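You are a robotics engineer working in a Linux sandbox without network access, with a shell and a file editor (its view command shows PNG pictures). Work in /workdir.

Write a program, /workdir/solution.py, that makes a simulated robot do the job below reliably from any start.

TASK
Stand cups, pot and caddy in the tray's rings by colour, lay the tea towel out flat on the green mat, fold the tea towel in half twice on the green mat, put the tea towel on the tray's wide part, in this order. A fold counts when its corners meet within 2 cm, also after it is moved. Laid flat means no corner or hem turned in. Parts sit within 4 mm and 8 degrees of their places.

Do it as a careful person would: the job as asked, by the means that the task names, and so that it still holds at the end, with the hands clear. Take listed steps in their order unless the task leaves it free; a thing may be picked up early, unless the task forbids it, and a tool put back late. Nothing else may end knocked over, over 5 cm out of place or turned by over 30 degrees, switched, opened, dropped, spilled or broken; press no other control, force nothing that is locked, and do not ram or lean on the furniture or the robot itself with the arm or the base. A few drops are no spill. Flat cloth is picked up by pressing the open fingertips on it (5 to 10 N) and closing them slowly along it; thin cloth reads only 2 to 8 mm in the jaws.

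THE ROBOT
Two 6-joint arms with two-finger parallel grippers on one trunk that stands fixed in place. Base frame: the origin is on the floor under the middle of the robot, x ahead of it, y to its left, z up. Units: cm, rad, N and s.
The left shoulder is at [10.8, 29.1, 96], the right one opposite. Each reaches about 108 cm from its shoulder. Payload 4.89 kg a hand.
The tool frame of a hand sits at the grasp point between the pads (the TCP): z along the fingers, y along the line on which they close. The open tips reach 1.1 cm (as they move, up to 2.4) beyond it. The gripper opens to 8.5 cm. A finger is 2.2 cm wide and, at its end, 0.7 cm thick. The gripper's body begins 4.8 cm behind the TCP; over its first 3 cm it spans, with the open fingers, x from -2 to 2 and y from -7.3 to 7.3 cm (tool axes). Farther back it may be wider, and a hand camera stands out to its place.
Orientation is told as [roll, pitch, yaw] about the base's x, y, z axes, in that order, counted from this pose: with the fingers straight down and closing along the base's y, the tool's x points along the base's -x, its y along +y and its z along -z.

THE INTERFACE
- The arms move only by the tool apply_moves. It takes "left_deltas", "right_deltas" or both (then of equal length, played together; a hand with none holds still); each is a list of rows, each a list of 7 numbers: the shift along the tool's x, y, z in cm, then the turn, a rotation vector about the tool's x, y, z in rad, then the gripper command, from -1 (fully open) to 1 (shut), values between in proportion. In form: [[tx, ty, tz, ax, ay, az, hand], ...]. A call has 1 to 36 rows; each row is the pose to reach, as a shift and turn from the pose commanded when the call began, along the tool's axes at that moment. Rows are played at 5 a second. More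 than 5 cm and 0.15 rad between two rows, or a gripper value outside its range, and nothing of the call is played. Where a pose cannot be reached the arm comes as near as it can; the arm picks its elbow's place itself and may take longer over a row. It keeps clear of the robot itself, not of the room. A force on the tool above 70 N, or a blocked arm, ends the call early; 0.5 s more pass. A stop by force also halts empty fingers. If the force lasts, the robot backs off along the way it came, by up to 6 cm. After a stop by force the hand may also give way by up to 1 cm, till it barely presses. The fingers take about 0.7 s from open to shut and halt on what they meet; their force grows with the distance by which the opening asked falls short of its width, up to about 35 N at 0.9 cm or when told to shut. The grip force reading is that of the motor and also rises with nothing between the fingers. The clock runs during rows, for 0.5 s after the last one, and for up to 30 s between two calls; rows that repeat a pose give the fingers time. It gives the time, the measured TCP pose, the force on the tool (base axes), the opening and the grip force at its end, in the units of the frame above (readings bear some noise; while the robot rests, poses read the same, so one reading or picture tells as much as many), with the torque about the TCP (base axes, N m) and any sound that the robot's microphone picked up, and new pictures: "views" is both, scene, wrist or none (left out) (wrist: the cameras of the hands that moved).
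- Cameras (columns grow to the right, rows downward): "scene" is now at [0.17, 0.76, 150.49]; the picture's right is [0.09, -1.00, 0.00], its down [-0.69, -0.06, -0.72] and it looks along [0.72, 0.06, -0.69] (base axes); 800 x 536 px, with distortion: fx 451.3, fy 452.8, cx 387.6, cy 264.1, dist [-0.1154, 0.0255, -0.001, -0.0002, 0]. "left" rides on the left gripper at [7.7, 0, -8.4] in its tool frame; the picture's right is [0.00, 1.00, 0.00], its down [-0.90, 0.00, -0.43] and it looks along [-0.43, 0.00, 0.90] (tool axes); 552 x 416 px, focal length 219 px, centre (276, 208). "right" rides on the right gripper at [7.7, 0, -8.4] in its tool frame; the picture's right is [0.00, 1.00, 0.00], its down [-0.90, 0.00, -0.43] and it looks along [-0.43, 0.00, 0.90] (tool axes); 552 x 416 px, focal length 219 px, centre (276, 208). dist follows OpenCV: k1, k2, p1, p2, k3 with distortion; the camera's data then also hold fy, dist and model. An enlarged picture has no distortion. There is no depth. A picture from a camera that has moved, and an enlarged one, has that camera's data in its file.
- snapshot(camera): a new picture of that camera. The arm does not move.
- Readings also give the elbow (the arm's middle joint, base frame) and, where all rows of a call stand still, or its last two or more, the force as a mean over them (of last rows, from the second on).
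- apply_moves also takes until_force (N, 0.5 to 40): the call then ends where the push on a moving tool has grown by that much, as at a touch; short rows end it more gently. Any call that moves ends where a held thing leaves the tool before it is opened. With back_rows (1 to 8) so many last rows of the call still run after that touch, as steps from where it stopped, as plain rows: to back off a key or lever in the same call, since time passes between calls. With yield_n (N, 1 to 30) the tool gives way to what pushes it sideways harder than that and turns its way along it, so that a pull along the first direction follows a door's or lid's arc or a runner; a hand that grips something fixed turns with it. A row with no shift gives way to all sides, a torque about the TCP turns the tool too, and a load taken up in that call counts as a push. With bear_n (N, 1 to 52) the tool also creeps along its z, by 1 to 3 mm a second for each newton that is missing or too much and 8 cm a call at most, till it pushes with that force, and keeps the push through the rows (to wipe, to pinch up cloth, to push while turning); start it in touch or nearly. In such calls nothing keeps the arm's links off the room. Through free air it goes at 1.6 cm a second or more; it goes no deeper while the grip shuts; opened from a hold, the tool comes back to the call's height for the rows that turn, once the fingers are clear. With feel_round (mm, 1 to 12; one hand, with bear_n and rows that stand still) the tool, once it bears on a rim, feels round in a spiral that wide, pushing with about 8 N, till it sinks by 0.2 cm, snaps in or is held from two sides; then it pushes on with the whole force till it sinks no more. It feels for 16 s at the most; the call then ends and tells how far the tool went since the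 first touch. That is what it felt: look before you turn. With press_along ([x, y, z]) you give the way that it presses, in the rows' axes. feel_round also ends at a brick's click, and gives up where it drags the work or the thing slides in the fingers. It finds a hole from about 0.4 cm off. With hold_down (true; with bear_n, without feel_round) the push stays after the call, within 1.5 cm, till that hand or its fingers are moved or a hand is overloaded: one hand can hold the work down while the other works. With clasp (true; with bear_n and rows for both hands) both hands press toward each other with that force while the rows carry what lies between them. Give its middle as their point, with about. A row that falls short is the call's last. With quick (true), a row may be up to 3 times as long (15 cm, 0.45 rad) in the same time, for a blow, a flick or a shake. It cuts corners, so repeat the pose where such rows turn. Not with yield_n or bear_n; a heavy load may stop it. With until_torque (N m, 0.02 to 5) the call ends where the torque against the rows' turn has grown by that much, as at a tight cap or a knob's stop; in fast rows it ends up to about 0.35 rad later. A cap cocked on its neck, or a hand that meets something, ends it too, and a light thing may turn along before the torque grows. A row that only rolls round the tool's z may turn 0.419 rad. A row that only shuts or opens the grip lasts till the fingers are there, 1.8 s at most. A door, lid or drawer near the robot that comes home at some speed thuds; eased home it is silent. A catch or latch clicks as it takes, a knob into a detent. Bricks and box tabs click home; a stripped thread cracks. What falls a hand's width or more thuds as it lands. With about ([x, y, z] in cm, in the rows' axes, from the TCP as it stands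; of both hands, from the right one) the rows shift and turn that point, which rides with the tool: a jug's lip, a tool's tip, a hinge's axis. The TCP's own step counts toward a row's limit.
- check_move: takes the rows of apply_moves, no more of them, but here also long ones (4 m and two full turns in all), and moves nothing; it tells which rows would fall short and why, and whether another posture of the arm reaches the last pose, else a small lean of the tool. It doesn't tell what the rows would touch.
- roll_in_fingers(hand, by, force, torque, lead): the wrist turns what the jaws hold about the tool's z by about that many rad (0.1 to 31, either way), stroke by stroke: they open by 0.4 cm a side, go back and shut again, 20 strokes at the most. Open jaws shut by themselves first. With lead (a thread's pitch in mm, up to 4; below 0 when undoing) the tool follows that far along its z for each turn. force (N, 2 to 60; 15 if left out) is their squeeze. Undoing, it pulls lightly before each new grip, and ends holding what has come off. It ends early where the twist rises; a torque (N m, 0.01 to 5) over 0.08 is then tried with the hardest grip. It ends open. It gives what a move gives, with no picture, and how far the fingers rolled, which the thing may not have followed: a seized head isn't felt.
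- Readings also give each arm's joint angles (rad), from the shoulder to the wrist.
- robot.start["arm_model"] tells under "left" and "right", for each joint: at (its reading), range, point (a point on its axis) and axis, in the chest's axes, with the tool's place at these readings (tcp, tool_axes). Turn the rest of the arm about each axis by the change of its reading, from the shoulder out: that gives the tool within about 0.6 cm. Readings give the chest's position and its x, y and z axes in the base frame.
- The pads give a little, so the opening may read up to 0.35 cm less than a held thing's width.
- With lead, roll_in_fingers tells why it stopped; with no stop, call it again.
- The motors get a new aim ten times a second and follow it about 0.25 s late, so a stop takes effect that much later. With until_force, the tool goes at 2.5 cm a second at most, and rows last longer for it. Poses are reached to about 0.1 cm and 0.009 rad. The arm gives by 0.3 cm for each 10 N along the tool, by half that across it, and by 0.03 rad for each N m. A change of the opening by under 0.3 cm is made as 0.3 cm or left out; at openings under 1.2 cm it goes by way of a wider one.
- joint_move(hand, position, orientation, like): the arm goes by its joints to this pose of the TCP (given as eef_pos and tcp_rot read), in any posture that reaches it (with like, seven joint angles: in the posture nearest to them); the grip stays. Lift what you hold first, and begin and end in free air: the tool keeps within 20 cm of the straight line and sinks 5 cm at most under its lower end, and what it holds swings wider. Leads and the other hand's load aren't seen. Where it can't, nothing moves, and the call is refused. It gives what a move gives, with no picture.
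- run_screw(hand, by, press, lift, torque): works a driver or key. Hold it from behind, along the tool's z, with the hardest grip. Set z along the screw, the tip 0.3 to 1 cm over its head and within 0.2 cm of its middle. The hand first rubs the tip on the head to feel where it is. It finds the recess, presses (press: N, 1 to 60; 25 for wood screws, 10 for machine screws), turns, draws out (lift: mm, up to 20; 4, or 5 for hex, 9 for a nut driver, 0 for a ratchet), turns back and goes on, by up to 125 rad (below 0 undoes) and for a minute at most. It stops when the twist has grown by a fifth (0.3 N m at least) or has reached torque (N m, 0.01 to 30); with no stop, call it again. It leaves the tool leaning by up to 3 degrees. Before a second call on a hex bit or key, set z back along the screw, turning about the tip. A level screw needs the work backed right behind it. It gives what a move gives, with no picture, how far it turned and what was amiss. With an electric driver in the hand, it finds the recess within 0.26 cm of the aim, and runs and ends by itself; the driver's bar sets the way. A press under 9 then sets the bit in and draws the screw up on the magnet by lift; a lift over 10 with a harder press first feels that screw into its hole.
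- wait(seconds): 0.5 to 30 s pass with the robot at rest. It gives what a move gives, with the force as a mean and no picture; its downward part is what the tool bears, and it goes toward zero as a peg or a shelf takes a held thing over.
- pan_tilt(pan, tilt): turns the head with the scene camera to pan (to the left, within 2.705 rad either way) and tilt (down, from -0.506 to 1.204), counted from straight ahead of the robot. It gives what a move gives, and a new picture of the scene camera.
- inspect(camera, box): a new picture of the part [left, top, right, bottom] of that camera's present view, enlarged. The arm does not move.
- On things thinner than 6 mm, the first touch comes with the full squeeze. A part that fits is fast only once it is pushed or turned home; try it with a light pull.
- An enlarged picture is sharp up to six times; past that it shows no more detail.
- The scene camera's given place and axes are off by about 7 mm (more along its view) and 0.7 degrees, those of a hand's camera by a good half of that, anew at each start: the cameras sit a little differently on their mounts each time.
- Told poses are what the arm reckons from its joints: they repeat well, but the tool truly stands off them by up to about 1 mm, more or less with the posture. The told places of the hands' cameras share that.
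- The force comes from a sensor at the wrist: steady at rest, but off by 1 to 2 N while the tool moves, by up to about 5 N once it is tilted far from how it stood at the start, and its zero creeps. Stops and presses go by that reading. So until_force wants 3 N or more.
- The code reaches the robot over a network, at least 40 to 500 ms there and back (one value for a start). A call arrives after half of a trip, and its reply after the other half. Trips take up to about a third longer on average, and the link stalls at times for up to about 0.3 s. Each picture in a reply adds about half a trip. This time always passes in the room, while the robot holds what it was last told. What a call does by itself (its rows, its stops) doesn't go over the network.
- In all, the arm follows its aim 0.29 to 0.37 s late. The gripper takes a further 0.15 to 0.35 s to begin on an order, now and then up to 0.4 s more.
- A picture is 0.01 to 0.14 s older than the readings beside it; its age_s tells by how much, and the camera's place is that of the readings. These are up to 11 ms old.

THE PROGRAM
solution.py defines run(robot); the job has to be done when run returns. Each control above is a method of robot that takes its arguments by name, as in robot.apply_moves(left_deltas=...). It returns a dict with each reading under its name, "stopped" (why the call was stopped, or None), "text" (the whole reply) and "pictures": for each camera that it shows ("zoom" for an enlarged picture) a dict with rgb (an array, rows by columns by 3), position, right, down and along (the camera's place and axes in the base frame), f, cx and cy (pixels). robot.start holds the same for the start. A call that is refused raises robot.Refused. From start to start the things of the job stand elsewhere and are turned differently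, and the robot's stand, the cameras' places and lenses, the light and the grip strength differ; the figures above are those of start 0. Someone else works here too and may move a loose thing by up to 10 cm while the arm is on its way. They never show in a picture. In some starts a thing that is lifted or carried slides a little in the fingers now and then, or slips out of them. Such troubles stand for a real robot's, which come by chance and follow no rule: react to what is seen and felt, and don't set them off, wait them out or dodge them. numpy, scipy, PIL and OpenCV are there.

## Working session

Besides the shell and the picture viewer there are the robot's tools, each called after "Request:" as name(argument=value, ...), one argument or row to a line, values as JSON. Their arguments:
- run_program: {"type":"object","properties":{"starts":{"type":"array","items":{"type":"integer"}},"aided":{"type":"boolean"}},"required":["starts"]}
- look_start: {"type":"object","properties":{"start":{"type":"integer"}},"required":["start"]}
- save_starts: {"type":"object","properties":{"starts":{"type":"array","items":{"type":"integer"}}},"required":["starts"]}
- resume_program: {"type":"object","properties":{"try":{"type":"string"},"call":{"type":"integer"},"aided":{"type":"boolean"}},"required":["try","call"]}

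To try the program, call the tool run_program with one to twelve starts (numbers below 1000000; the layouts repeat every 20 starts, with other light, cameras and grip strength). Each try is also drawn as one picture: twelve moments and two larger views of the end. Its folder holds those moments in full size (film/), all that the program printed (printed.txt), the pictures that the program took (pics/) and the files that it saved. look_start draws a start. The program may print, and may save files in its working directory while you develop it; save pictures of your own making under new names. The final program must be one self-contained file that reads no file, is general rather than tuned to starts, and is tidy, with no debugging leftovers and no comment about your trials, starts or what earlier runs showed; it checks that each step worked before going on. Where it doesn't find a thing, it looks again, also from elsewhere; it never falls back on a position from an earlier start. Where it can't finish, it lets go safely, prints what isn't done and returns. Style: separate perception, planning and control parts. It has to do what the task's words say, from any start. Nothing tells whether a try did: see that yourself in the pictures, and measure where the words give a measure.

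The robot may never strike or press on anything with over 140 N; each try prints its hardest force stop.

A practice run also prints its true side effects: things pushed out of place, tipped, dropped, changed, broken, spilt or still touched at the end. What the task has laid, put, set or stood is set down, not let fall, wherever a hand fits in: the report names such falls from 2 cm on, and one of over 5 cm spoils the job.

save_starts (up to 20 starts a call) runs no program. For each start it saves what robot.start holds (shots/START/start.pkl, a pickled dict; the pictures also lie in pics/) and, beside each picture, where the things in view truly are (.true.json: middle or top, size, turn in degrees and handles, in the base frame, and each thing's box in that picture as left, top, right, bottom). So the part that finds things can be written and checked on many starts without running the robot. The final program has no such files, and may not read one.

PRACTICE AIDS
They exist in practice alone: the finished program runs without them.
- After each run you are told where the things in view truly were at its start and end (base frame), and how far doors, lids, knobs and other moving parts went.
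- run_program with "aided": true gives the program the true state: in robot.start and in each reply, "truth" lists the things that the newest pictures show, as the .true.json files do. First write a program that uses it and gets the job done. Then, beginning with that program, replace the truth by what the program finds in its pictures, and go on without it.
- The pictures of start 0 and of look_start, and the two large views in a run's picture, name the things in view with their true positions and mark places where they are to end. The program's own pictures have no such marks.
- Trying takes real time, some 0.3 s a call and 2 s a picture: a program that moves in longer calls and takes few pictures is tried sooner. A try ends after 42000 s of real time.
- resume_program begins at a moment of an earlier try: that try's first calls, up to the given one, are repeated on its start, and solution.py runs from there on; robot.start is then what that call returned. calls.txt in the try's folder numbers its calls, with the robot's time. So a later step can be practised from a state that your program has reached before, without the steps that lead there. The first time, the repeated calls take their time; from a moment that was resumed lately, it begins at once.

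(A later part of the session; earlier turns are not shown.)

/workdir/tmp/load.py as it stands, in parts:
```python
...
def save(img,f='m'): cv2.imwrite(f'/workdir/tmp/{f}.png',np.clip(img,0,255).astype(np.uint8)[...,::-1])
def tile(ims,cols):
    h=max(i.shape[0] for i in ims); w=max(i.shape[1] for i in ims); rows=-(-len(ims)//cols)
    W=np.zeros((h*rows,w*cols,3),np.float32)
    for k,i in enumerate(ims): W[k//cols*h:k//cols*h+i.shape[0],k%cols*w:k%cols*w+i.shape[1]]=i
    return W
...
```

View /workdir/tmp/m.png

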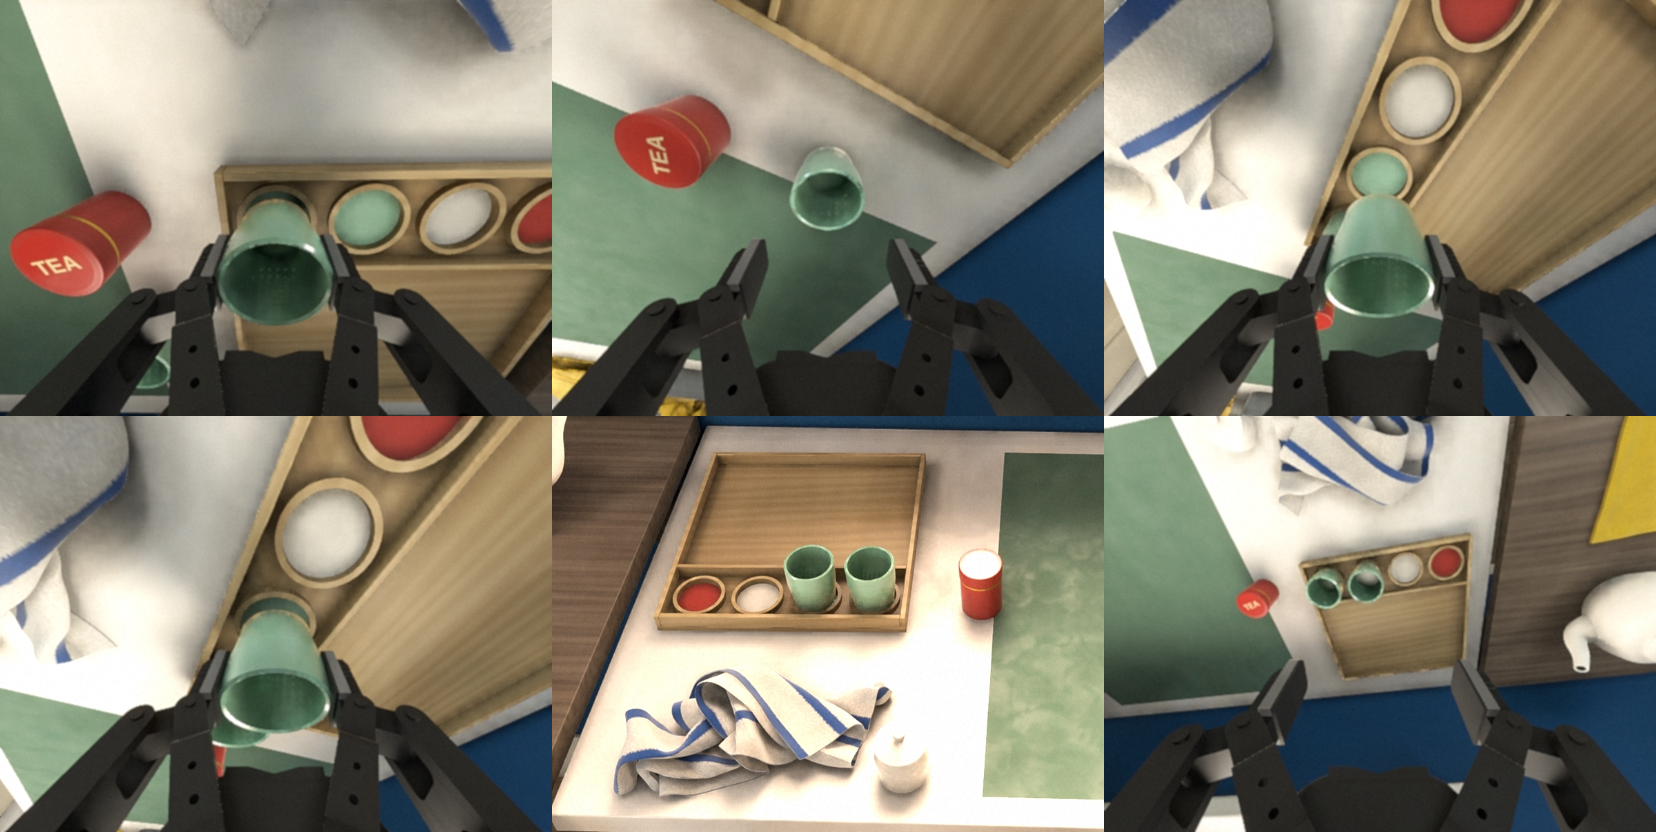

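```bash
cd /workdir; ls runs | tail -15; ls runs/056_start252 | head -30; cat runs/056_start252/printed.txt | tail -50; wc -l src/*.py
```

```text
055_start154
055_start237
055_start74
056_start244
056_start245
056_start246
056_start247
056_start248
056_start249
056_start250
056_start251
056_start252
056_start253
056_start254
056_start255
calls.txt
film
film.png
pics
printed.txt
solution.py
Looking again: the towel is not between the fingers.
Beginning anew with the towel: the towel's corners do not meet after the second fold.
Looking again: the towel is not between the fingers.
Beginning anew with the towel: the towel's corners do not meet after the second fold.
Beginning anew with the towel: the towel's corners do not meet after the second fold.
Looking again: the towel is not between the fingers.
Looking again: the towel is not between the fingers.
Looking again: the towel is not between the fingers.
A corner of the towel keeps curling up.
Beginning anew with the towel: the towel's corners do not meet after the second fold.
Looking again: the towel is not between the fingers.
Stopped: the towel could not be laid flat. Not done: spread the towel, fold it twice and put it on the tray; make sure that cups, pot and caddy still stand in their rings.
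    16 src/00_head.py
   195 src/10_geometry.py
   143 src/20_camera.py
   139 src/22_mat.py
   132 src/24_outlines.py
   372 src/26_things.py
   226 src/30_towel.py
   126 src/40_reach.py
   209 src/42_grasps.py
   151 src/44_pinches.py
    91 src/45_strokes.py
   110 src/46_tracks.py
    93 src/47_tow.py
   154 src/60_rig.py
   122 src/62_cloth.py
   118 src/70_table.py
   244 src/72_tea_set.py
   138 src/74_towel.py
   133 src/75_flat.py
   180 src/76_folds.py
    34 src/90_run.py
  3126 total
```

```bash
cd /workdir; cat src/76_folds.py; cat src/90_run.py
```

```text
# ======================================================================================
# The job: folding the towel in half twice
# ======================================================================================

def fold_first(rig, table, flat):
    """Halves the towel's length: lifts it by its middle line so that the halves hang together,
    and lays them out with the crease on the left. Returns a new look at it.

    The hands lean with the cloth: round a sharp bend at the fingers, the halves would shift.
    """
    pinches = plan_crease(rig.arms, flat, table.z)
    take_cloth(rig, pinches, table.clear_z)
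    hold, hang, lean = Hold(pinches), TOWEL_LENGTH / 2 - 0.7, 0.6
    hold.span -= 0.2
    travel, x, base = hang + 10.5, flat_middle(table)[0] - 1.5, rig.arms["right"].base
    in_reach = base[1] + math.sqrt(max(88.0 ** 2 - (x + hold.span / 2 - base[0]) ** 2, 0.0))
    first = np.array([x, np.clip(in_reach, table.mat.centre[1], table.left_y - 6.0) - travel])
    carry_cloth(rig, hold.paths(hold.lifting(first, math.pi, table.z, hang + 2.8)), STEADY)
    carry_cloth(rig, hold.paths([
        (first + gone * LEFTWARD, table.z + height, math.pi, -lean * min(gone / hang, 1.0) * LEFTWARD)
        for gone, height in laying_track(hang, travel, 1.0 + lean)[1:]]), 2.5)
    release_cloth(rig, HANDS, table.clear_z)
    half = look_at_mat(rig, table)
    if not half.is_folded_to(TOWEL_WIDTH, TOWEL_LENGTH / 2, 1.2) or half.corners[0].is_turned_in:
        raise Trouble("the towel's corners do not meet after the first fold")
    for corner in half.corners[:2]:
        scoop_cloth(rig, {"right": plan_scoop(rig.arms["right"], corner, table.z + 0.5)}, table.clear_z)
    return half


def grip_near_hems(rig, table, half):
    """Slides the half-folded towel till its near hems hang over the table's edge and takes both
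    by their faces, which a pinch from above can't. Returns the grips."""
    goal = np.array([table.edge_x - OVERHANG + TOWEL_WIDTH,
                     min(table.left_y - 2.0 - TOWEL_LENGTH / 4, 0.0)])
    for _ in range(5):
        if half.area < 0.3 * TOWEL_AREA or abs(half.quadrangle.breadths[0] - TOWEL_LENGTH / 2) > 1.5:
            break
        outline = half.quadrangle
        if (np.abs(outline.point(1, 0) - goal) > (0.6, 2.0)).any() or abs(outline.heading) > 0.035:
            half = hang_over_edge(rig, table, half, OVERHANG, goal[1])
            continue
        grips = plan_hem_grips(outline.point(-1, 0)[1], outline.breadths[1] - 4.6, table.z)
        if take_hem(rig, grips, hem_approach(table.edge_x, OVERHANG + 0.1, 2.7, 0.42), table.clear_z):
            return grips
        half = look_at_mat(rig, table)
    raise Trouble("the half-folded towel's hems could not be gripped")


def sight_far_corner(rig, table, hand, expected):
    """Where the far corner lies ahead of a hand that has the near one in the air."""
    axes = np.array([AHEAD, SIDE[hand] * LEFTWARD])
    patch = Rectangle(expected - (1.0, 1.2) @ axes, AHEAD, 12.0, 8.0)
    view = rig.look(hand, at_height(patch.corners(1.0), table.z))
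    ahead, outward = axes @ (TowelView(view, patch, table.z + 0.15, is_green).outline - expected).T
    hem, side = ahead[outward < -1.2], outward[ahead > -4.0]
    if min(len(hem), len(side)) == 0 or max(abs(hem.max()), 1.5 * abs(side.max())) > 3.0:
        return expected
    return expected + [np.median(edge[edge > edge.max() - 0.8]) for edge in (hem, side)] @ axes


def hides_turned_corner(rig, table, outline):
    """Looks closely whether a layer's corner is turned in where the packet's four corners meet."""
    corner = at_height(outline.corners[1], table.z + 0.8)
    inward = heading(outline.bearing + math.pi / 4)
    patch = Rectangle(corner[:2] + 1.4 * inward, AHEAD, 8.0, 8.0)
    rig.preset(["right"], FULLY_OPEN)
    rig.go("right", rig.arms["right"].viewpoint(at_height(patch.centre, corner[2]), 20.0, 0.0, -0.24))
    return slant_edge(rig.look("right", at_height(patch.corners(), corner[2])), corner, inward) > 0.125


def fold_second(rig, table, half):
    """Halves the towel's width: carries the near hems over to the far ones. Returns a new look.

    Drawn taut toward the robot, the cloth's length up to the far hem tells how much of it the
    jaws hold. The open end's layers may lie a little apart; then their middle counts.
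    """
    layers_apart = np.array([0.0, max(half.quadrangle.depths[0] - half.quadrangle.depths[1], 0.0)])
    grips = grip_near_hems(rig, table, half)
    taut_x, usual_length = max(table.edge_x - 6.2, NEAREST_TIP_X), TOWEL_WIDTH - 3.4
    carry_cloth(rig, grip_paths(grips, [(taut_x, 3.0, 0.95, 0.0)]), GENTLE)
    stretch = pull_taut(rig, TOWEL_LENGTH / 2, 0.15) - 0.5 - grips["left"].lane + grips["right"].lane
    for hand, grip in grips.items():
        grip.lane += SIDE[hand] * stretch / 2
    crease_x, radius = taut_x + usual_length - TOWEL_WIDTH / 2, usual_length + 0.9 - TOWEL_WIDTH / 2
    carry_cloth(rig, grip_paths(grips, [(crease_x - 0.58 * radius, 0.58 * radius, 1.1, 0.0),
                                        (crease_x, 0.95 * radius, 1.55, 0.0)]), 1.5)
    expected = np.array([(taut_x + usual_length, grips[hand].lane + 2.0 * SIDE[hand]) for hand in HANDS])
    far = np.array([sight_far_corner(rig, table, *pair) for pair in zip(HANDS, expected)])
    for grip in grips.values():
        grip.lane += (far - expected)[1, 1]
    far_x = far[:, 0] - layers_apart / 2
    last_x = 2 * far_x - taut_x - TOWEL_WIDTH + 0.1
    pitch = steepest_pitch(rig.arms, grips, last_x, 1.9, 2.15)
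    carry_cloth(rig, grip_paths(grips, [(last_x - 0.4 * radius, 0.6 * radius, min(pitch, 1.9), 0.0),
                                        (last_x, 1.9, pitch, 0.0)]), 1.2)
    opening, wiping = hem_release(last_x, pitch, far_x)
    work_jaws(rig, grips, opening)
    rig.move(grip_paths(grips, wiping), 0.35)
    rig.rise(HANDS, table.clear_z)
    packet = look_at_mat(rig, table)
    if (not packet.is_folded_to(TOWEL_LENGTH / 2, TOWEL_WIDTH / 2, 1.2)
            or hides_turned_corner(rig, table, packet.quadrangle)):
        raise Trouble("the towel's corners do not meet after the second fold")
    return packet


# ======================================================================================
# The job: putting the folded towel on the tray
# ======================================================================================

TOWEL_TIME = 3000.0


def sight_tray(rig, table, tea_set):
    """Looks with the head whether the tray still stands where it did, and notes it if not."""
    view = rig.look("scene", at_height(tea_set.tray.footprint.corners(8.0), table.z))
    if refine_tray([view], tea_set.tray, tea_set.things)[1] < 0.35:
        tea_set.tray = find_tray([view], *table.tray_side, table.z) or tea_set.tray


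def grip_closed_end(rig, table, packet, swing):
    """Turns and slides the packet till its closed end hangs over the table's edge, and takes that
    end by its faces. A pinch would raise a pleat and let the layers shift. Returns the grip."""
    middle, angle = packet.quadrangle.point(0, 0), packet.quadrangle.bearing - math.pi
    goal_x = table.edge_x - PACKET_OVERHANG + TOWEL_LENGTH / 4
    for _ in range(5):
        if abs(middle[0] - goal_x) > 0.7 or abs(angle) > 0.06:
            stroke = plan_packet_overhang(rig.arms["left"], middle, angle, table.edge_x, table.z + 0.3)
            slide_cloth(rig, {"left": stroke}, WIDE_OPENING, table.clear_z)
        else:
            grip = FaceGrip(table.z, middle[1], swing, -1)
            approach = hem_approach(table.edge_x, PACKET_OVERHANG, 1.9, 0.33)
            if take_hem(rig, {"left": grip}, approach, table.clear_z):
                return grip
        packet = look_at_mat(rig, table)
        if packet.area < 0.1 * TOWEL_AREA or abs(packet.quadrangle.breadths[0] - TOWEL_WIDTH / 2) > 1.5:
            break
        angle = packet.quadrangle.heading
        middle = packet.quadrangle.point(1, 0) - TOWEL_LENGTH / 4 * heading(angle)
    raise Trouble("the folded towel could not be gripped")


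def look_at_wide_part(rig, tray):
    place = tray.wide_part
    rig.preset(["left"], FULLY_OPEN)
    rig.go("left", rig.arms["left"].viewpoint(at_height(place.centre, tray.floor_z), 38.0))
    return TowelView(rig.look("left", at_height(place.corners(2.0), tray.floor_z)), place,
                     tray.floor_z + 0.2, is_brownish)


def put_on_tray(rig, table, tea_set, packet):
    rig.park(HANDS)
    sight_tray(rig, table, tea_set)
    tow = plan_tow(rig.arms, tea_set.obstacles_for(None), table.edge_x, packet.quadrangle.point(0, 0)[1])
    held_y = grip_closed_end(rig, table, packet, tow.grip.swing).lane
    slide_held_cloth(rig, tow.lining_up(held_y), table.clear_z)
    carry_cloth(rig, grip_paths({"left": tow.grip}, tow.towing()), 1.2)
    work_jaws(rig, {"left": tow.grip}, tow.letting_go())
    release_cloth(rig, ["left"], table.z + 9.5)
    rig.go("left", rig.pose("left").shifted((-7.0, 0.0, 2.5)))  # out from under the window sill
    if not look_at_wide_part(rig, tea_set.tray).is_folded_to(TOWEL_LENGTH / 2, TOWEL_WIDTH / 2, 1.3):
        raise Trouble("the towel does not lie folded on the tray")


def fold_onto_tray(rig, table, tea_set):
    """Spreads, folds and moves the towel; begins anew if a fold or the move goes wrong."""
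    deadline = rig.time + TOWEL_TIME
    while rig.time < deadline:
        flat = lay_flat(rig, table, tea_set, deadline)
        try:
            packet = fold_second(rig, table, fold_first(rig, table, flat))
            put_on_tray(rig, table, tea_set, packet)
            return
        except Trouble as trouble:
            print(f"Beginning anew with the towel: {trouble}.")
            free_hands(rig, table)
    raise Trouble("the towel could not be folded and put on the tray")


# ======================================================================================
# The job as a whole
# ======================================================================================

def withdraw(rig):
    """Opens the jaws where they are and takes the hands up and away."""
    for hand in HANDS:
        try:
            if rig.asked[hand] < rig.opening(hand) - 0.07:
                rig.grip([hand], min(rig.opening(hand) + 2.0, FULLY_OPEN))
            rig.rise([hand], PARKED[hand].position[2] - 10.0)
            rig.park([hand])
        except Trouble as trouble:
            print(f"The {hand} hand could not be taken away: {trouble}.")


def run(robot):
    rig = Rig(robot)
    to_do = ["stand cups, pot and caddy in their rings",
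             "spread the towel, fold it twice and put it on the tray",
             "make sure that cups, pot and caddy still stand in their rings"]
    try:
        table = measure_table(rig)
        tea_set = seat_tea_set(rig, table)
        del to_do[0]
        fold_onto_tray(rig, table, tea_set)
        del to_do[0]
        seat_tea_set(rig, table, tea_set)
        print("Done.")
    except Trouble as trouble:
        print(f"Stopped: {trouble}. Not done: {'; '.join(to_do)}.")
    withdraw(rig)
```

View /workdir/runs/056_start252/film.png

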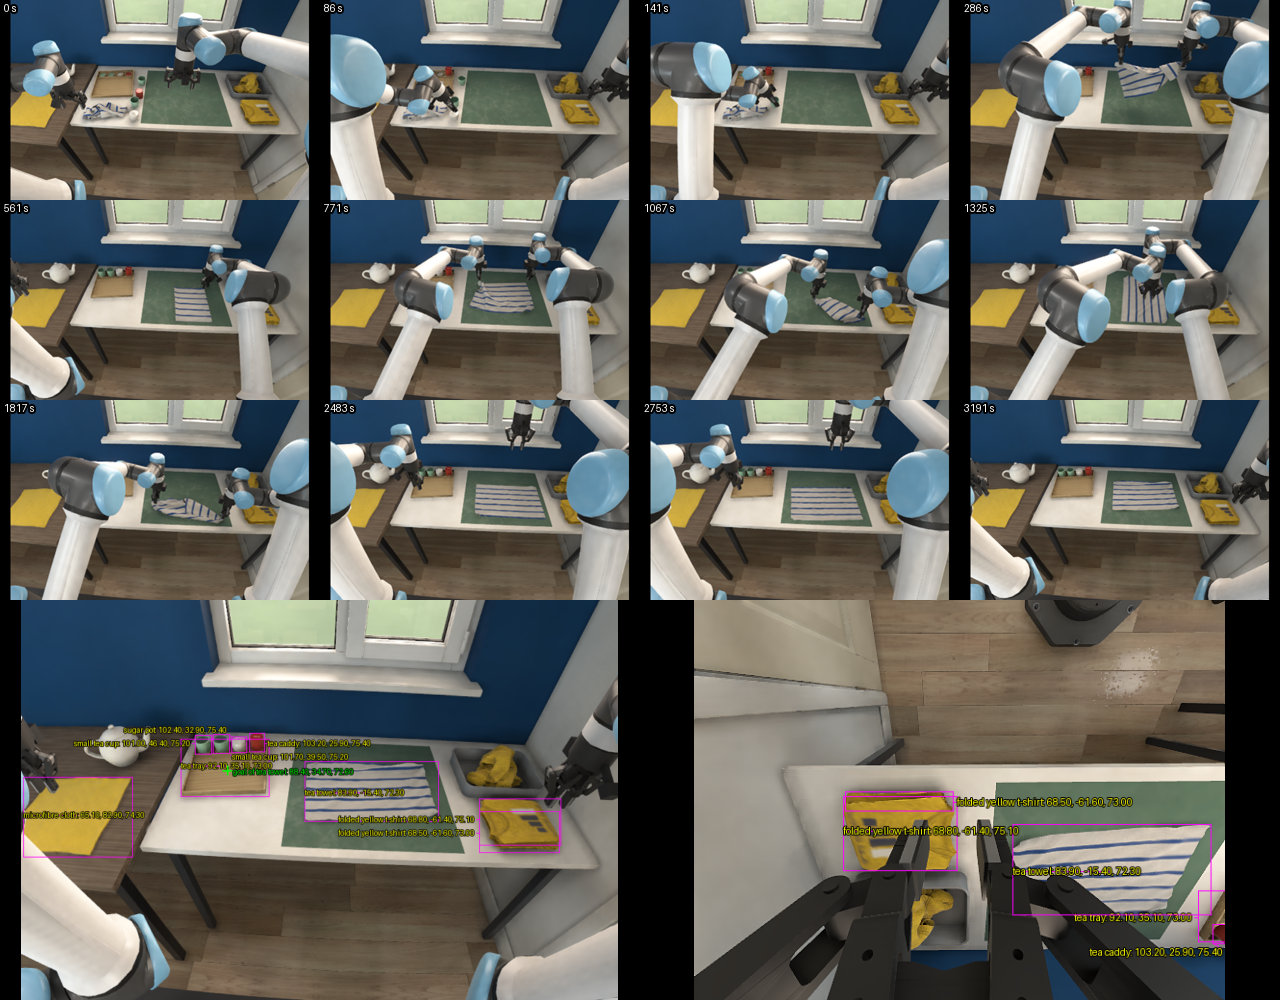

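```bash
cd /workdir; ls runs/056_start252/pics | grep png | wc -l; ls runs/056_start252/pics | grep png | tr '\n' ' ' | cut -c1-3000; head -3 runs/056_start252/calls.txt; wc -l runs/056_start252/calls.txt; cat tmp/t119.py; cat tmp/load.py
```

```text
202
000_left.png 000_right.png 000_scene.png 002_right.png 005_scene.png 013_right.png 014_left.png 016_right.png 017_left.png 020_right.png 021_left.png 023_right.png 024_left.png 027_zoom.png 028_zoom.png 030_left.png 033_left.png 036_left.png 043_left.png 045_left.png 052_left.png 059_left.png 061_left.png 068_left.png 074_left.png 077_left.png 083_left.png 090_left.png 092_left.png 099_zoom.png 1005_zoom.png 1006_zoom.png 1013_zoom.png 1019_zoom.png 1020_zoom.png 102_left.png 1030_zoom.png 1031_zoom.png 1038_zoom.png 1044_zoom.png 104_left.png 1050_zoom.png 1056_zoom.png 1057_zoom.png 1064_zoom.png 1070_zoom.png 1071_zoom.png 1077_zoom.png 1078_zoom.png 107_zoom.png 1084_zoom.png 1085_zoom.png 1096_zoom.png 1097_zoom.png 109_scene.png 1109_zoom.png 1115_zoom.png 1116_zoom.png 111_left.png 1123_zoom.png 1129_zoom.png 1130_zoom.png 1136_zoom.png 1137_zoom.png 113_left.png 1147_zoom.png 1148_zoom.png 1159_zoom.png 1175_zoom.png 1183_zoom.png 1184_zoom.png 1190_zoom.png 1192_zoom.png 1194_zoom.png 1203_zoom.png 1215_zoom.png 1227_zoom.png 1240_zoom.png 125_zoom.png 142_zoom.png 157_zoom.png 171_zoom.png 177_zoom.png 184_zoom.png 191_zoom.png 205_zoom.png 211_zoom.png 212_zoom.png 223_zoom.png 224_zoom.png 231_zoom.png 232_zoom.png 243_zoom.png 244_zoom.png 255_zoom.png 272_zoom.png 281_zoom.png 282_zoom.png 289_zoom.png 291_zoom.png 293_zoom.png 305_zoom.png 318_zoom.png 331_zoom.png 345_zoom.png 351_zoom.png 357_zoom.png 358_zoom.png 366_zoom.png 372_zoom.png 373_zoom.png 384_zoom.png 385_zoom.png 395_zoom.png 411_zoom.png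 420_zoom.png 421_zoom.png 427_zoom.png 429_zoom.png 431_zoom.png 443_zoom.png 454_zoom.png 467_zoom.png 481_zoom.png 493_zoom.png 500_zoom.png 512_zoom.png 518_zoom.png 519_zoom.png 527_zoom.png 533_zoom.png 534_zoom.png 544_zoom.png 545_zoom.png 552_zoom.png 558_zoom.png 564_zoom.png 570_zoom.png 576_zoom.png 584_zoom.png 590_zoom.png 591_zoom.png 601_zoom.png 602_zoom.png 613_zoom.png 614_zoom.png 624_zoom.png 625_zoom.png 631_zoom.png 632_zoom.png 643_zoom.png 644_zoom.png 654_zoom.png 669_zoom.png 678_zoom.png 679_zoom.png 685_zoom.png 687_zoom.png 689_zoom.png 698_zoom.png 710_zoom.png 722_zoom.png 735_zoom.png 749_zoom.png 761_zoom.png 767_zoom.png 774_zoom.png 780_zoom.png 788_zoom.png 800_zoom.png 806_zoom.png 813_zoom.png 819_zoom.png 831_zoom.png 837_zoom.png 843_zoom.png 850_zoom.png 862_zoom.png 868_zoom.png 880_zoom.png 886_zoom.png 887_zoom.png 898_zoom.png 899_zoom.png 905_zoom.png 911_zoom.png 917_zoom.png 923_zoom.png 924_zoom.png 931_zoom.png 938_zoom.png 939_zoom.png 949_zoom.png 950_zoom.png 960_zoom.png 961_zoom.png 968_zoom.png 974_zoom.png 975_zoom.png 986_zoom.png 987_zoom.png 999_zoom.png 
1 2.3 s apply_moves
2 2.5 s snapshot
3 5.4 s apply_moves
1180 runs/056_start252/calls.txt
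exec(open('/workdir/tmp/load.py').read())
import glob
data=[]
for f in sorted(glob.glob('runs/05[1-9]*/close.pkl')):
    for d in pickle.load(open(f,'rb')):
        v=View.__new__(View); v.__dict__.update(d['view']); c=np.array(d['truth'])
        k='P' if d['corner'][2]>72.65 else 'H'
        ear=k=='P' and max(distance(a,b) for a in c for b in c)>2.05
        data.append((f.split('start')[1][:3]+k,v,d['corner'],d['inward'],ear))
d=pickle.load(open('runs/050_start203/close.pkl','rb'))
data.append(('203P',View(d['pics'][0],d['mount'],d['white']),d['corner']-(-1,1,-0.3),unit(np.array([-1.,1])),True))
print([(n,round(float(slant_edge(v,c,i)),3),e) for n,v,c,i,e in data if n[-1]=='P'])
import glob,pickle,json,time,sys,os
for f in sorted(glob.glob('/workdir/src/*.py')): exec(compile(open(f).read(),f,'exec'))
def thing(truth, name): return [t for t in truth if t['name'] == name]
def data(s): return pickle.load(open(f'/workdir/runs/006_start{s}/data.pkl','rb'))
def loadpic(f):
    p=json.load(open(f[:-4]+'.json')); p['rgb']=cv2.imread(f)[...,::-1].copy(); return p
def save(img,f='m'): cv2.imwrite(f'/workdir/tmp/{f}.png',np.clip(img,0,255).astype(np.uint8)[...,::-1])
def tile(ims,cols):
    h=max(i.shape[0] for i in ims); w=max(i.shape[1] for i in ims); rows=-(-len(ims)//cols)
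    W=np.zeros((h*rows,w*cols,3),np.float32)
    for k,i in enumerate(ims): W[k//cols*h:k//cols*h+i.shape[0],k%cols*w:k%cols*w+i.shape[1]]=i
    return W
SS=(0,3,5,7,9,12,14,16)
np.set_printoptions(precision=2,suppress=True,linewidth=160)
```

```bash
cd /workdir; cat src/30_towel.py
```

```text
# ======================================================================================
# Perception: the towel
# ======================================================================================

TOWEL_LENGTH, TOWEL_WIDTH = 43.3, 29.4
TOWEL_AREA = TOWEL_LENGTH * TOWEL_WIDTH
STRIPE_PITCH, STRIPE_WIDTH = 4.92, 1.03
CORNER_LEEWAY = 0.85


def thin_blue(rgb, seen, cell):
    """Which cells of a top view are blue and too narrow for anything but a stripe."""
    blue = is_blue(rgb) & seen
    return blue & ~opened(blue, 2.0 / cell)


def stripe_spots(view, low, high, z, spacing=2.0):
    """Places at height z in a region where the towel's stripes are seen: thin blue amid white."""
    top = TopView(view, low, high, z, 0.25)
    amid_white = ndimage.uniform_filter(np.float32(is_white(top.rgb)), 21) > 0.2
    stripes = thin_blue(top.rgb, top.seen, top.cell) & amid_white
    spots = top.grid[stripes & heaviest_patch(closed(stripes, 12), stripes)]
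    return spacing * np.unique(np.rint(spots / spacing), axis=0)


def stripes_end(spots, outward):
    """Where the stripes of a heap end on one side, and the way that they run there."""
    near_end = spots[spots @ outward > (spots @ outward).max() - 5.0]
    gaps = (near_end[:, None] - near_end).reshape(-1, 2)
    gaps = gaps[np.linalg.norm(gaps, axis=1) < 3.0]
    way = np.linalg.eigh(gaps.T @ gaps + 0.1 * len(gaps) * np.outer(outward, outward))[1][:, 1]
    way = way * np.sign(way @ outward)
    last = near_end[near_end @ way > (near_end @ way).max() - 3.0] @ left_of(way)
    return (near_end @ way).max() * way + (last.min() + last.max()) / 2 * left_of(way), way


@dataclass(eq=False)
class Tip:
    """A point of the towel's outline that juts out, with the directions of its two edges.

    likeness (0 to 1) tells how much it looks like one of the towel's own corners; then
    `along` follows the long hem.
    """
    place: np.ndarray
    along: np.ndarray
    across: np.ndarray
    likeness: float


@dataclass
class Corner:
    """Where a corner of the spread towel belongs, and how far inward of that the cloth begins."""
    place: np.ndarray
    inward: np.ndarray
    lack: float

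    @property
    def is_turned_in(self):
        return self.lack > CORNER_LEEWAY


def slant_edge(view, corner, inward, cell=0.05):
    """The contrast of the clearest edge that runs slantwise across a corner of the folded towel.

    Hems and stripes run along its sides; such an edge shows that a layer's corner is turned in.
    """
    depths, runs = np.arange(0.7, 3.6, cell)[:, None, None], np.arange(-2.0, 2.0, cell)[:, None]
    contrasts = []
    for way in (rotated(inward, angle) for angle in (-0.15, 0.0, 0.15)):
        points = at_height(corner[:2] + depths * way + runs * left_of(way), corner[2])
        rgb = view.sample(view.rgb, points)[0]
        grey = rgb.mean(axis=2)
        shades = ndimage.gaussian_filter(np.log(grey / np.percentile(grey, 90) + 0.4), 0.1 / cell)
        across, along = np.gradient(shades, cell) * ~is_green(rgb)
        contrasts += [ndimage.percentile_filter(sign * across - np.abs(along), 35,
                                                (1, round(1.7 / cell)), mode="constant").max()
                      for sign in (1, -1)]
    return max(contrasts)


class TowelView:
    """The towel's outline and stripes, as one view shows them on a plain, level ground."""

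    CELL = 0.15

    def __init__(self, view, ground, z, has_ground_colour):
        corners = ground.corners(2.0)
        self.top = top = TopView(view, corners.min(axis=0), corners.max(axis=0), z + 0.15, self.CELL)
        rgb = cv2.GaussianBlur(top.rgb, (0, 0), 0.8)
        within = (ground.margin(top.grid) > 0.35) & top.seen
        self.stripes = thin_blue(rgb, within, self.CELL)
        self.bare = has_ground_colour(rgb) & within
        if self.bare.any():
            tints = np.stack(chroma(rgb), axis=-1)
            usual = np.median(tints[self.bare], axis=0)
            self.bare &= tints @ usual > usual @ usual / 2
        cloth = heaviest_patch(opened(within & ~self.bare, 2), self.stripes)
        self.outline = self.trace_outline(cloth) if (cloth & self.stripes).any() else np.zeros((0, 2))
        cloth = np.zeros(cloth.shape, np.uint8)
        if len(self.outline):
            self.outline = self.sharpened(self.outline, view, z + 0.15)
            cv2.fillPoly(cloth, [np.int32(np.rint((self.outline - top.low) / self.CELL))[:, ::-1]], 1)
        self.area = cloth.sum() * self.CELL ** 2
        self.is_open = self.area > 0.75 * TOWEL_AREA
        self.depth = (ndimage.distance_transform_edt(cloth)
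                      - ndimage.distance_transform_edt(1 - cloth)) * self.CELL

    def trace_outline(self, cloth, step=0.2):
        """Evenly spaced points round the cloth, counterclockwise."""
        contours = cv2.findContours(np.uint8(cloth), cv2.RETR_EXTERNAL, cv2.CHAIN_APPROX_NONE)[0]
        points = self.top.place(max(contours, key=len)[::-1, 0, ::-1])
        points = ndimage.gaussian_filter1d(points, 1.0, axis=0, mode="wrap")
        if cv2.contourArea(np.float32(points), oriented=True) < 0:
            points = points[::-1]
        travelled = np.r_[0, np.cumsum(np.linalg.norm(np.diff(points, axis=0), axis=1))]
        stations = np.arange(0, travelled[-1], step)
        return np.stack([np.interp(stations, travelled, axis) for axis in points.T], axis=1)

    @staticmethod
    def sharpened(outline, view, z):
        """The outline, moved sideways to where the picture changes most steeply."""
        tangents = ndimage.gaussian_filter1d(outline, 2.0, axis=0, order=1, mode="wrap")
        normals = tangents[:, ::-1] * (1, -1) / (np.linalg.norm(tangents, axis=1)[:, None] + 1e-9)
        offsets = np.arange(-0.9, 0.61, 0.05)
        colours = view.sample(view.rgb, at_height(
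            outline[:, None] + offsets[:, None] * normals[:, None], z))[0]
        steepness = np.linalg.norm(ndimage.gaussian_filter1d(colours, 1.5, axis=1, order=1), axis=2)
        shifts = offsets[np.argmax(steepness * (np.abs(offsets + 0.1) < 0.45), axis=1)]
        return outline + ndimage.median_filter(shifts, 7, mode="wrap")[:, None] * normals

    def quadrangle(self):
        return Quadrangle.fitting(self.outline)

    def corners(self):
        """The quadrangle's corners, each with how much of it is missing from the outline."""
        corners = []
        for place, following in self.quadrangle.sides:
            ways = np.array([rotated(unit(following - place), angle)
                             for angle in np.linspace(0.35, 1.22, 30)])
            lacks = ((self.outline - place) @ ways.T).min(axis=0)
            corners.append(Corner(place, ways[np.argmax(lacks)], lacks.max()))
        return corners

    @property
    def corner_lack(self):
        return max(corner.lack for corner in self.corners)

    def compare_corners(self, other):
        """Takes in a view from another side: a corner that stands up may look whole from one."""
        if other.area > 0.9 * self.area:
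            for corner, same in zip(self.corners, other.corners):
                corner.lack = max(corner.lack, same.lack)

    @property
    def hem_lack(self):
        """How much of its width is missing, as when a long hem is turned in."""
        return TOWEL_WIDTH - self.quadrangle.depths.min()

    def is_spread(self, hem_leeway=1.0):
        """Whether the towel shows its full size, with at most small corners turned in."""
        if self.area < (0.985 - 0.035 * hem_leeway) * TOWEL_AREA:
            return False
        outline = self.quadrangle
        lack = max(TOWEL_LENGTH - outline.breadths.min(), outline.misfit(self.outline))
        return lack < 1.0 and self.hem_lack < hem_leeway and self.corner_lack < 3.6

    def is_folded_to(self, length, width, leeway):
        """Whether the outline is that of layers which lie on each other and have this size."""
        if self.area < 0.85 * length * width:
            return False
        outline = self.quadrangle
        shorter, longer = sorted((outline.depths, outline.breadths), key=sum)
        return max(*(longer - length), *(shorter - width), outline.misfit(self.outline)) < leeway

    def stripe_normals(self):
        """The direction across each stripe as a complex number of twice its angle; else zero."""
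        dx, dy = np.gradient(ndimage.gaussian_filter(np.float32(self.stripes), 2.0))
        doubled = ndimage.gaussian_filter((dx + 1j * dy) ** 2, 4.0)
        return self.stripes * doubled / (np.abs(doubled) + 1e-9)

    def striped_share(self, start, end):
        """The share of a line beside which stripes run along it, as they do by an open long hem."""
        across = left_of(unit(end - start))
        normals = self.top.lookup(self.stripe_normals, np.linspace(start, end, 24)[2:-2, None]
                                  + np.arange(-5.5, 5.6, 0.3)[:, None] * across)
        return ((normals / complex(*across) ** 2).real > 0.8).any(axis=1).mean()

    def tips(self):
        """The outline's jutting points."""
        ahead, behind = (np.roll(self.outline, shift, axis=0) - self.outline for shift in (-10, 10))
        angles = (np.arctan2(*behind.T[::-1]) - np.arctan2(*ahead.T[::-1])) % (2 * math.pi)
        sharpest = (angles == ndimage.minimum_filter1d(angles, 15, mode="wrap")) & (angles < 2.35)
        return [self.tip_at(index) for index in np.flatnonzero(sharpest)]

    def tip_at(self, index):
        """The tip at a point of the outline, read as the kind of corner that it resembles most."""
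        sides = [self.outline.take(index + way * np.arange(3, 19), axis=0, mode="wrap")
                 for way in (1, -1)]
        lines = [(side.mean(axis=0), unit(side[8:].mean(axis=0) - side[:8].mean(axis=0)))
                 for side in sides]
        (a, first), (b, second) = lines
        crossing = a + first * np.linalg.lstsq(np.c_[first, -second], b - a, rcond=None)[0][0]
        place = crossing if distance(crossing, self.outline[index]) < 0.8 else self.outline[index]
        bend = max(np.abs((side - middle) @ left_of(way)).max()
                   for side, (middle, way) in zip(sides, lines))
        squareness = math.exp(-(first @ second / 0.45) ** 2 - (bend / 0.5) ** 2)
        squareness *= self.top.lookup(self.bare, place - 0.7 * unit(first + second))
        return max((Tip(place, along, across, squareness * self.match(place, along, across, blue_hem))
                    for along, across in ((first, second), (second, first))
                    for blue_hem in (True, False)), key=lambda tip: tip.likeness)

    def match(self, corner, along, across, blue_hem):
        """How well (0 to 1) the stripes next to a point are those at a corner of the towel."""
        def blue_at(depths):
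            runs = np.linspace(0.6, 3.6, 11)[:, None, None]
            return self.top.lookup(self.stripes, corner + runs * along + depths[:, None] * across)

        white_width = TOWEL_WIDTH % STRIPE_PITCH - STRIPE_WIDTH
        stripe = (0.0 if blue_hem else white_width) + STRIPE_WIDTH * np.array([0.15, 0.5, 0.85])
        gap = (STRIPE_WIDTH if blue_hem else 0.0) + np.linspace(0.5, white_width - 0.7, 6)
        return float(blue_at(stripe).any(axis=1).mean() * (1 - blue_at(gap).mean()) ** 4)
```

```bash
cd /workdir; cat > tmp/t140.py <<'E'
exec(open('/workdir/tmp/load.py').read())
R='runs/056_start252/pics/'
ns=sorted((int(f.split('_')[0]),f) for f in os.listdir(R) if f.endswith('png'))
calls=dict((int(l.split()[0]),l.split()[1]) for l in open('runs/056_start252/calls.txt'))
sel=[(n,f) for n,f in ns if n in (255,272,281,282,289,291,293,395,411,420,421,427,429,431,654,669,678,679,685,687,689,1159,1175,1183,1184,1190,1192,1194)]
ims=[]
for n,f in sel:
    im=cv2.imread(R+f)[...,::-1]; s=270/max(im.shape[:2]); im=cv2.resize(im,None,fx=s,fy=s,interpolation=cv2.INTER_AREA).copy()
    cv2.putText(im,f'{n} {calls.get(n)}',(3,14),0,0.45,(255,255,0),1); ims.append(im)
save(tile(ims,7))
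E
python3 tmp/t140.py
```

```text
(no output)
```

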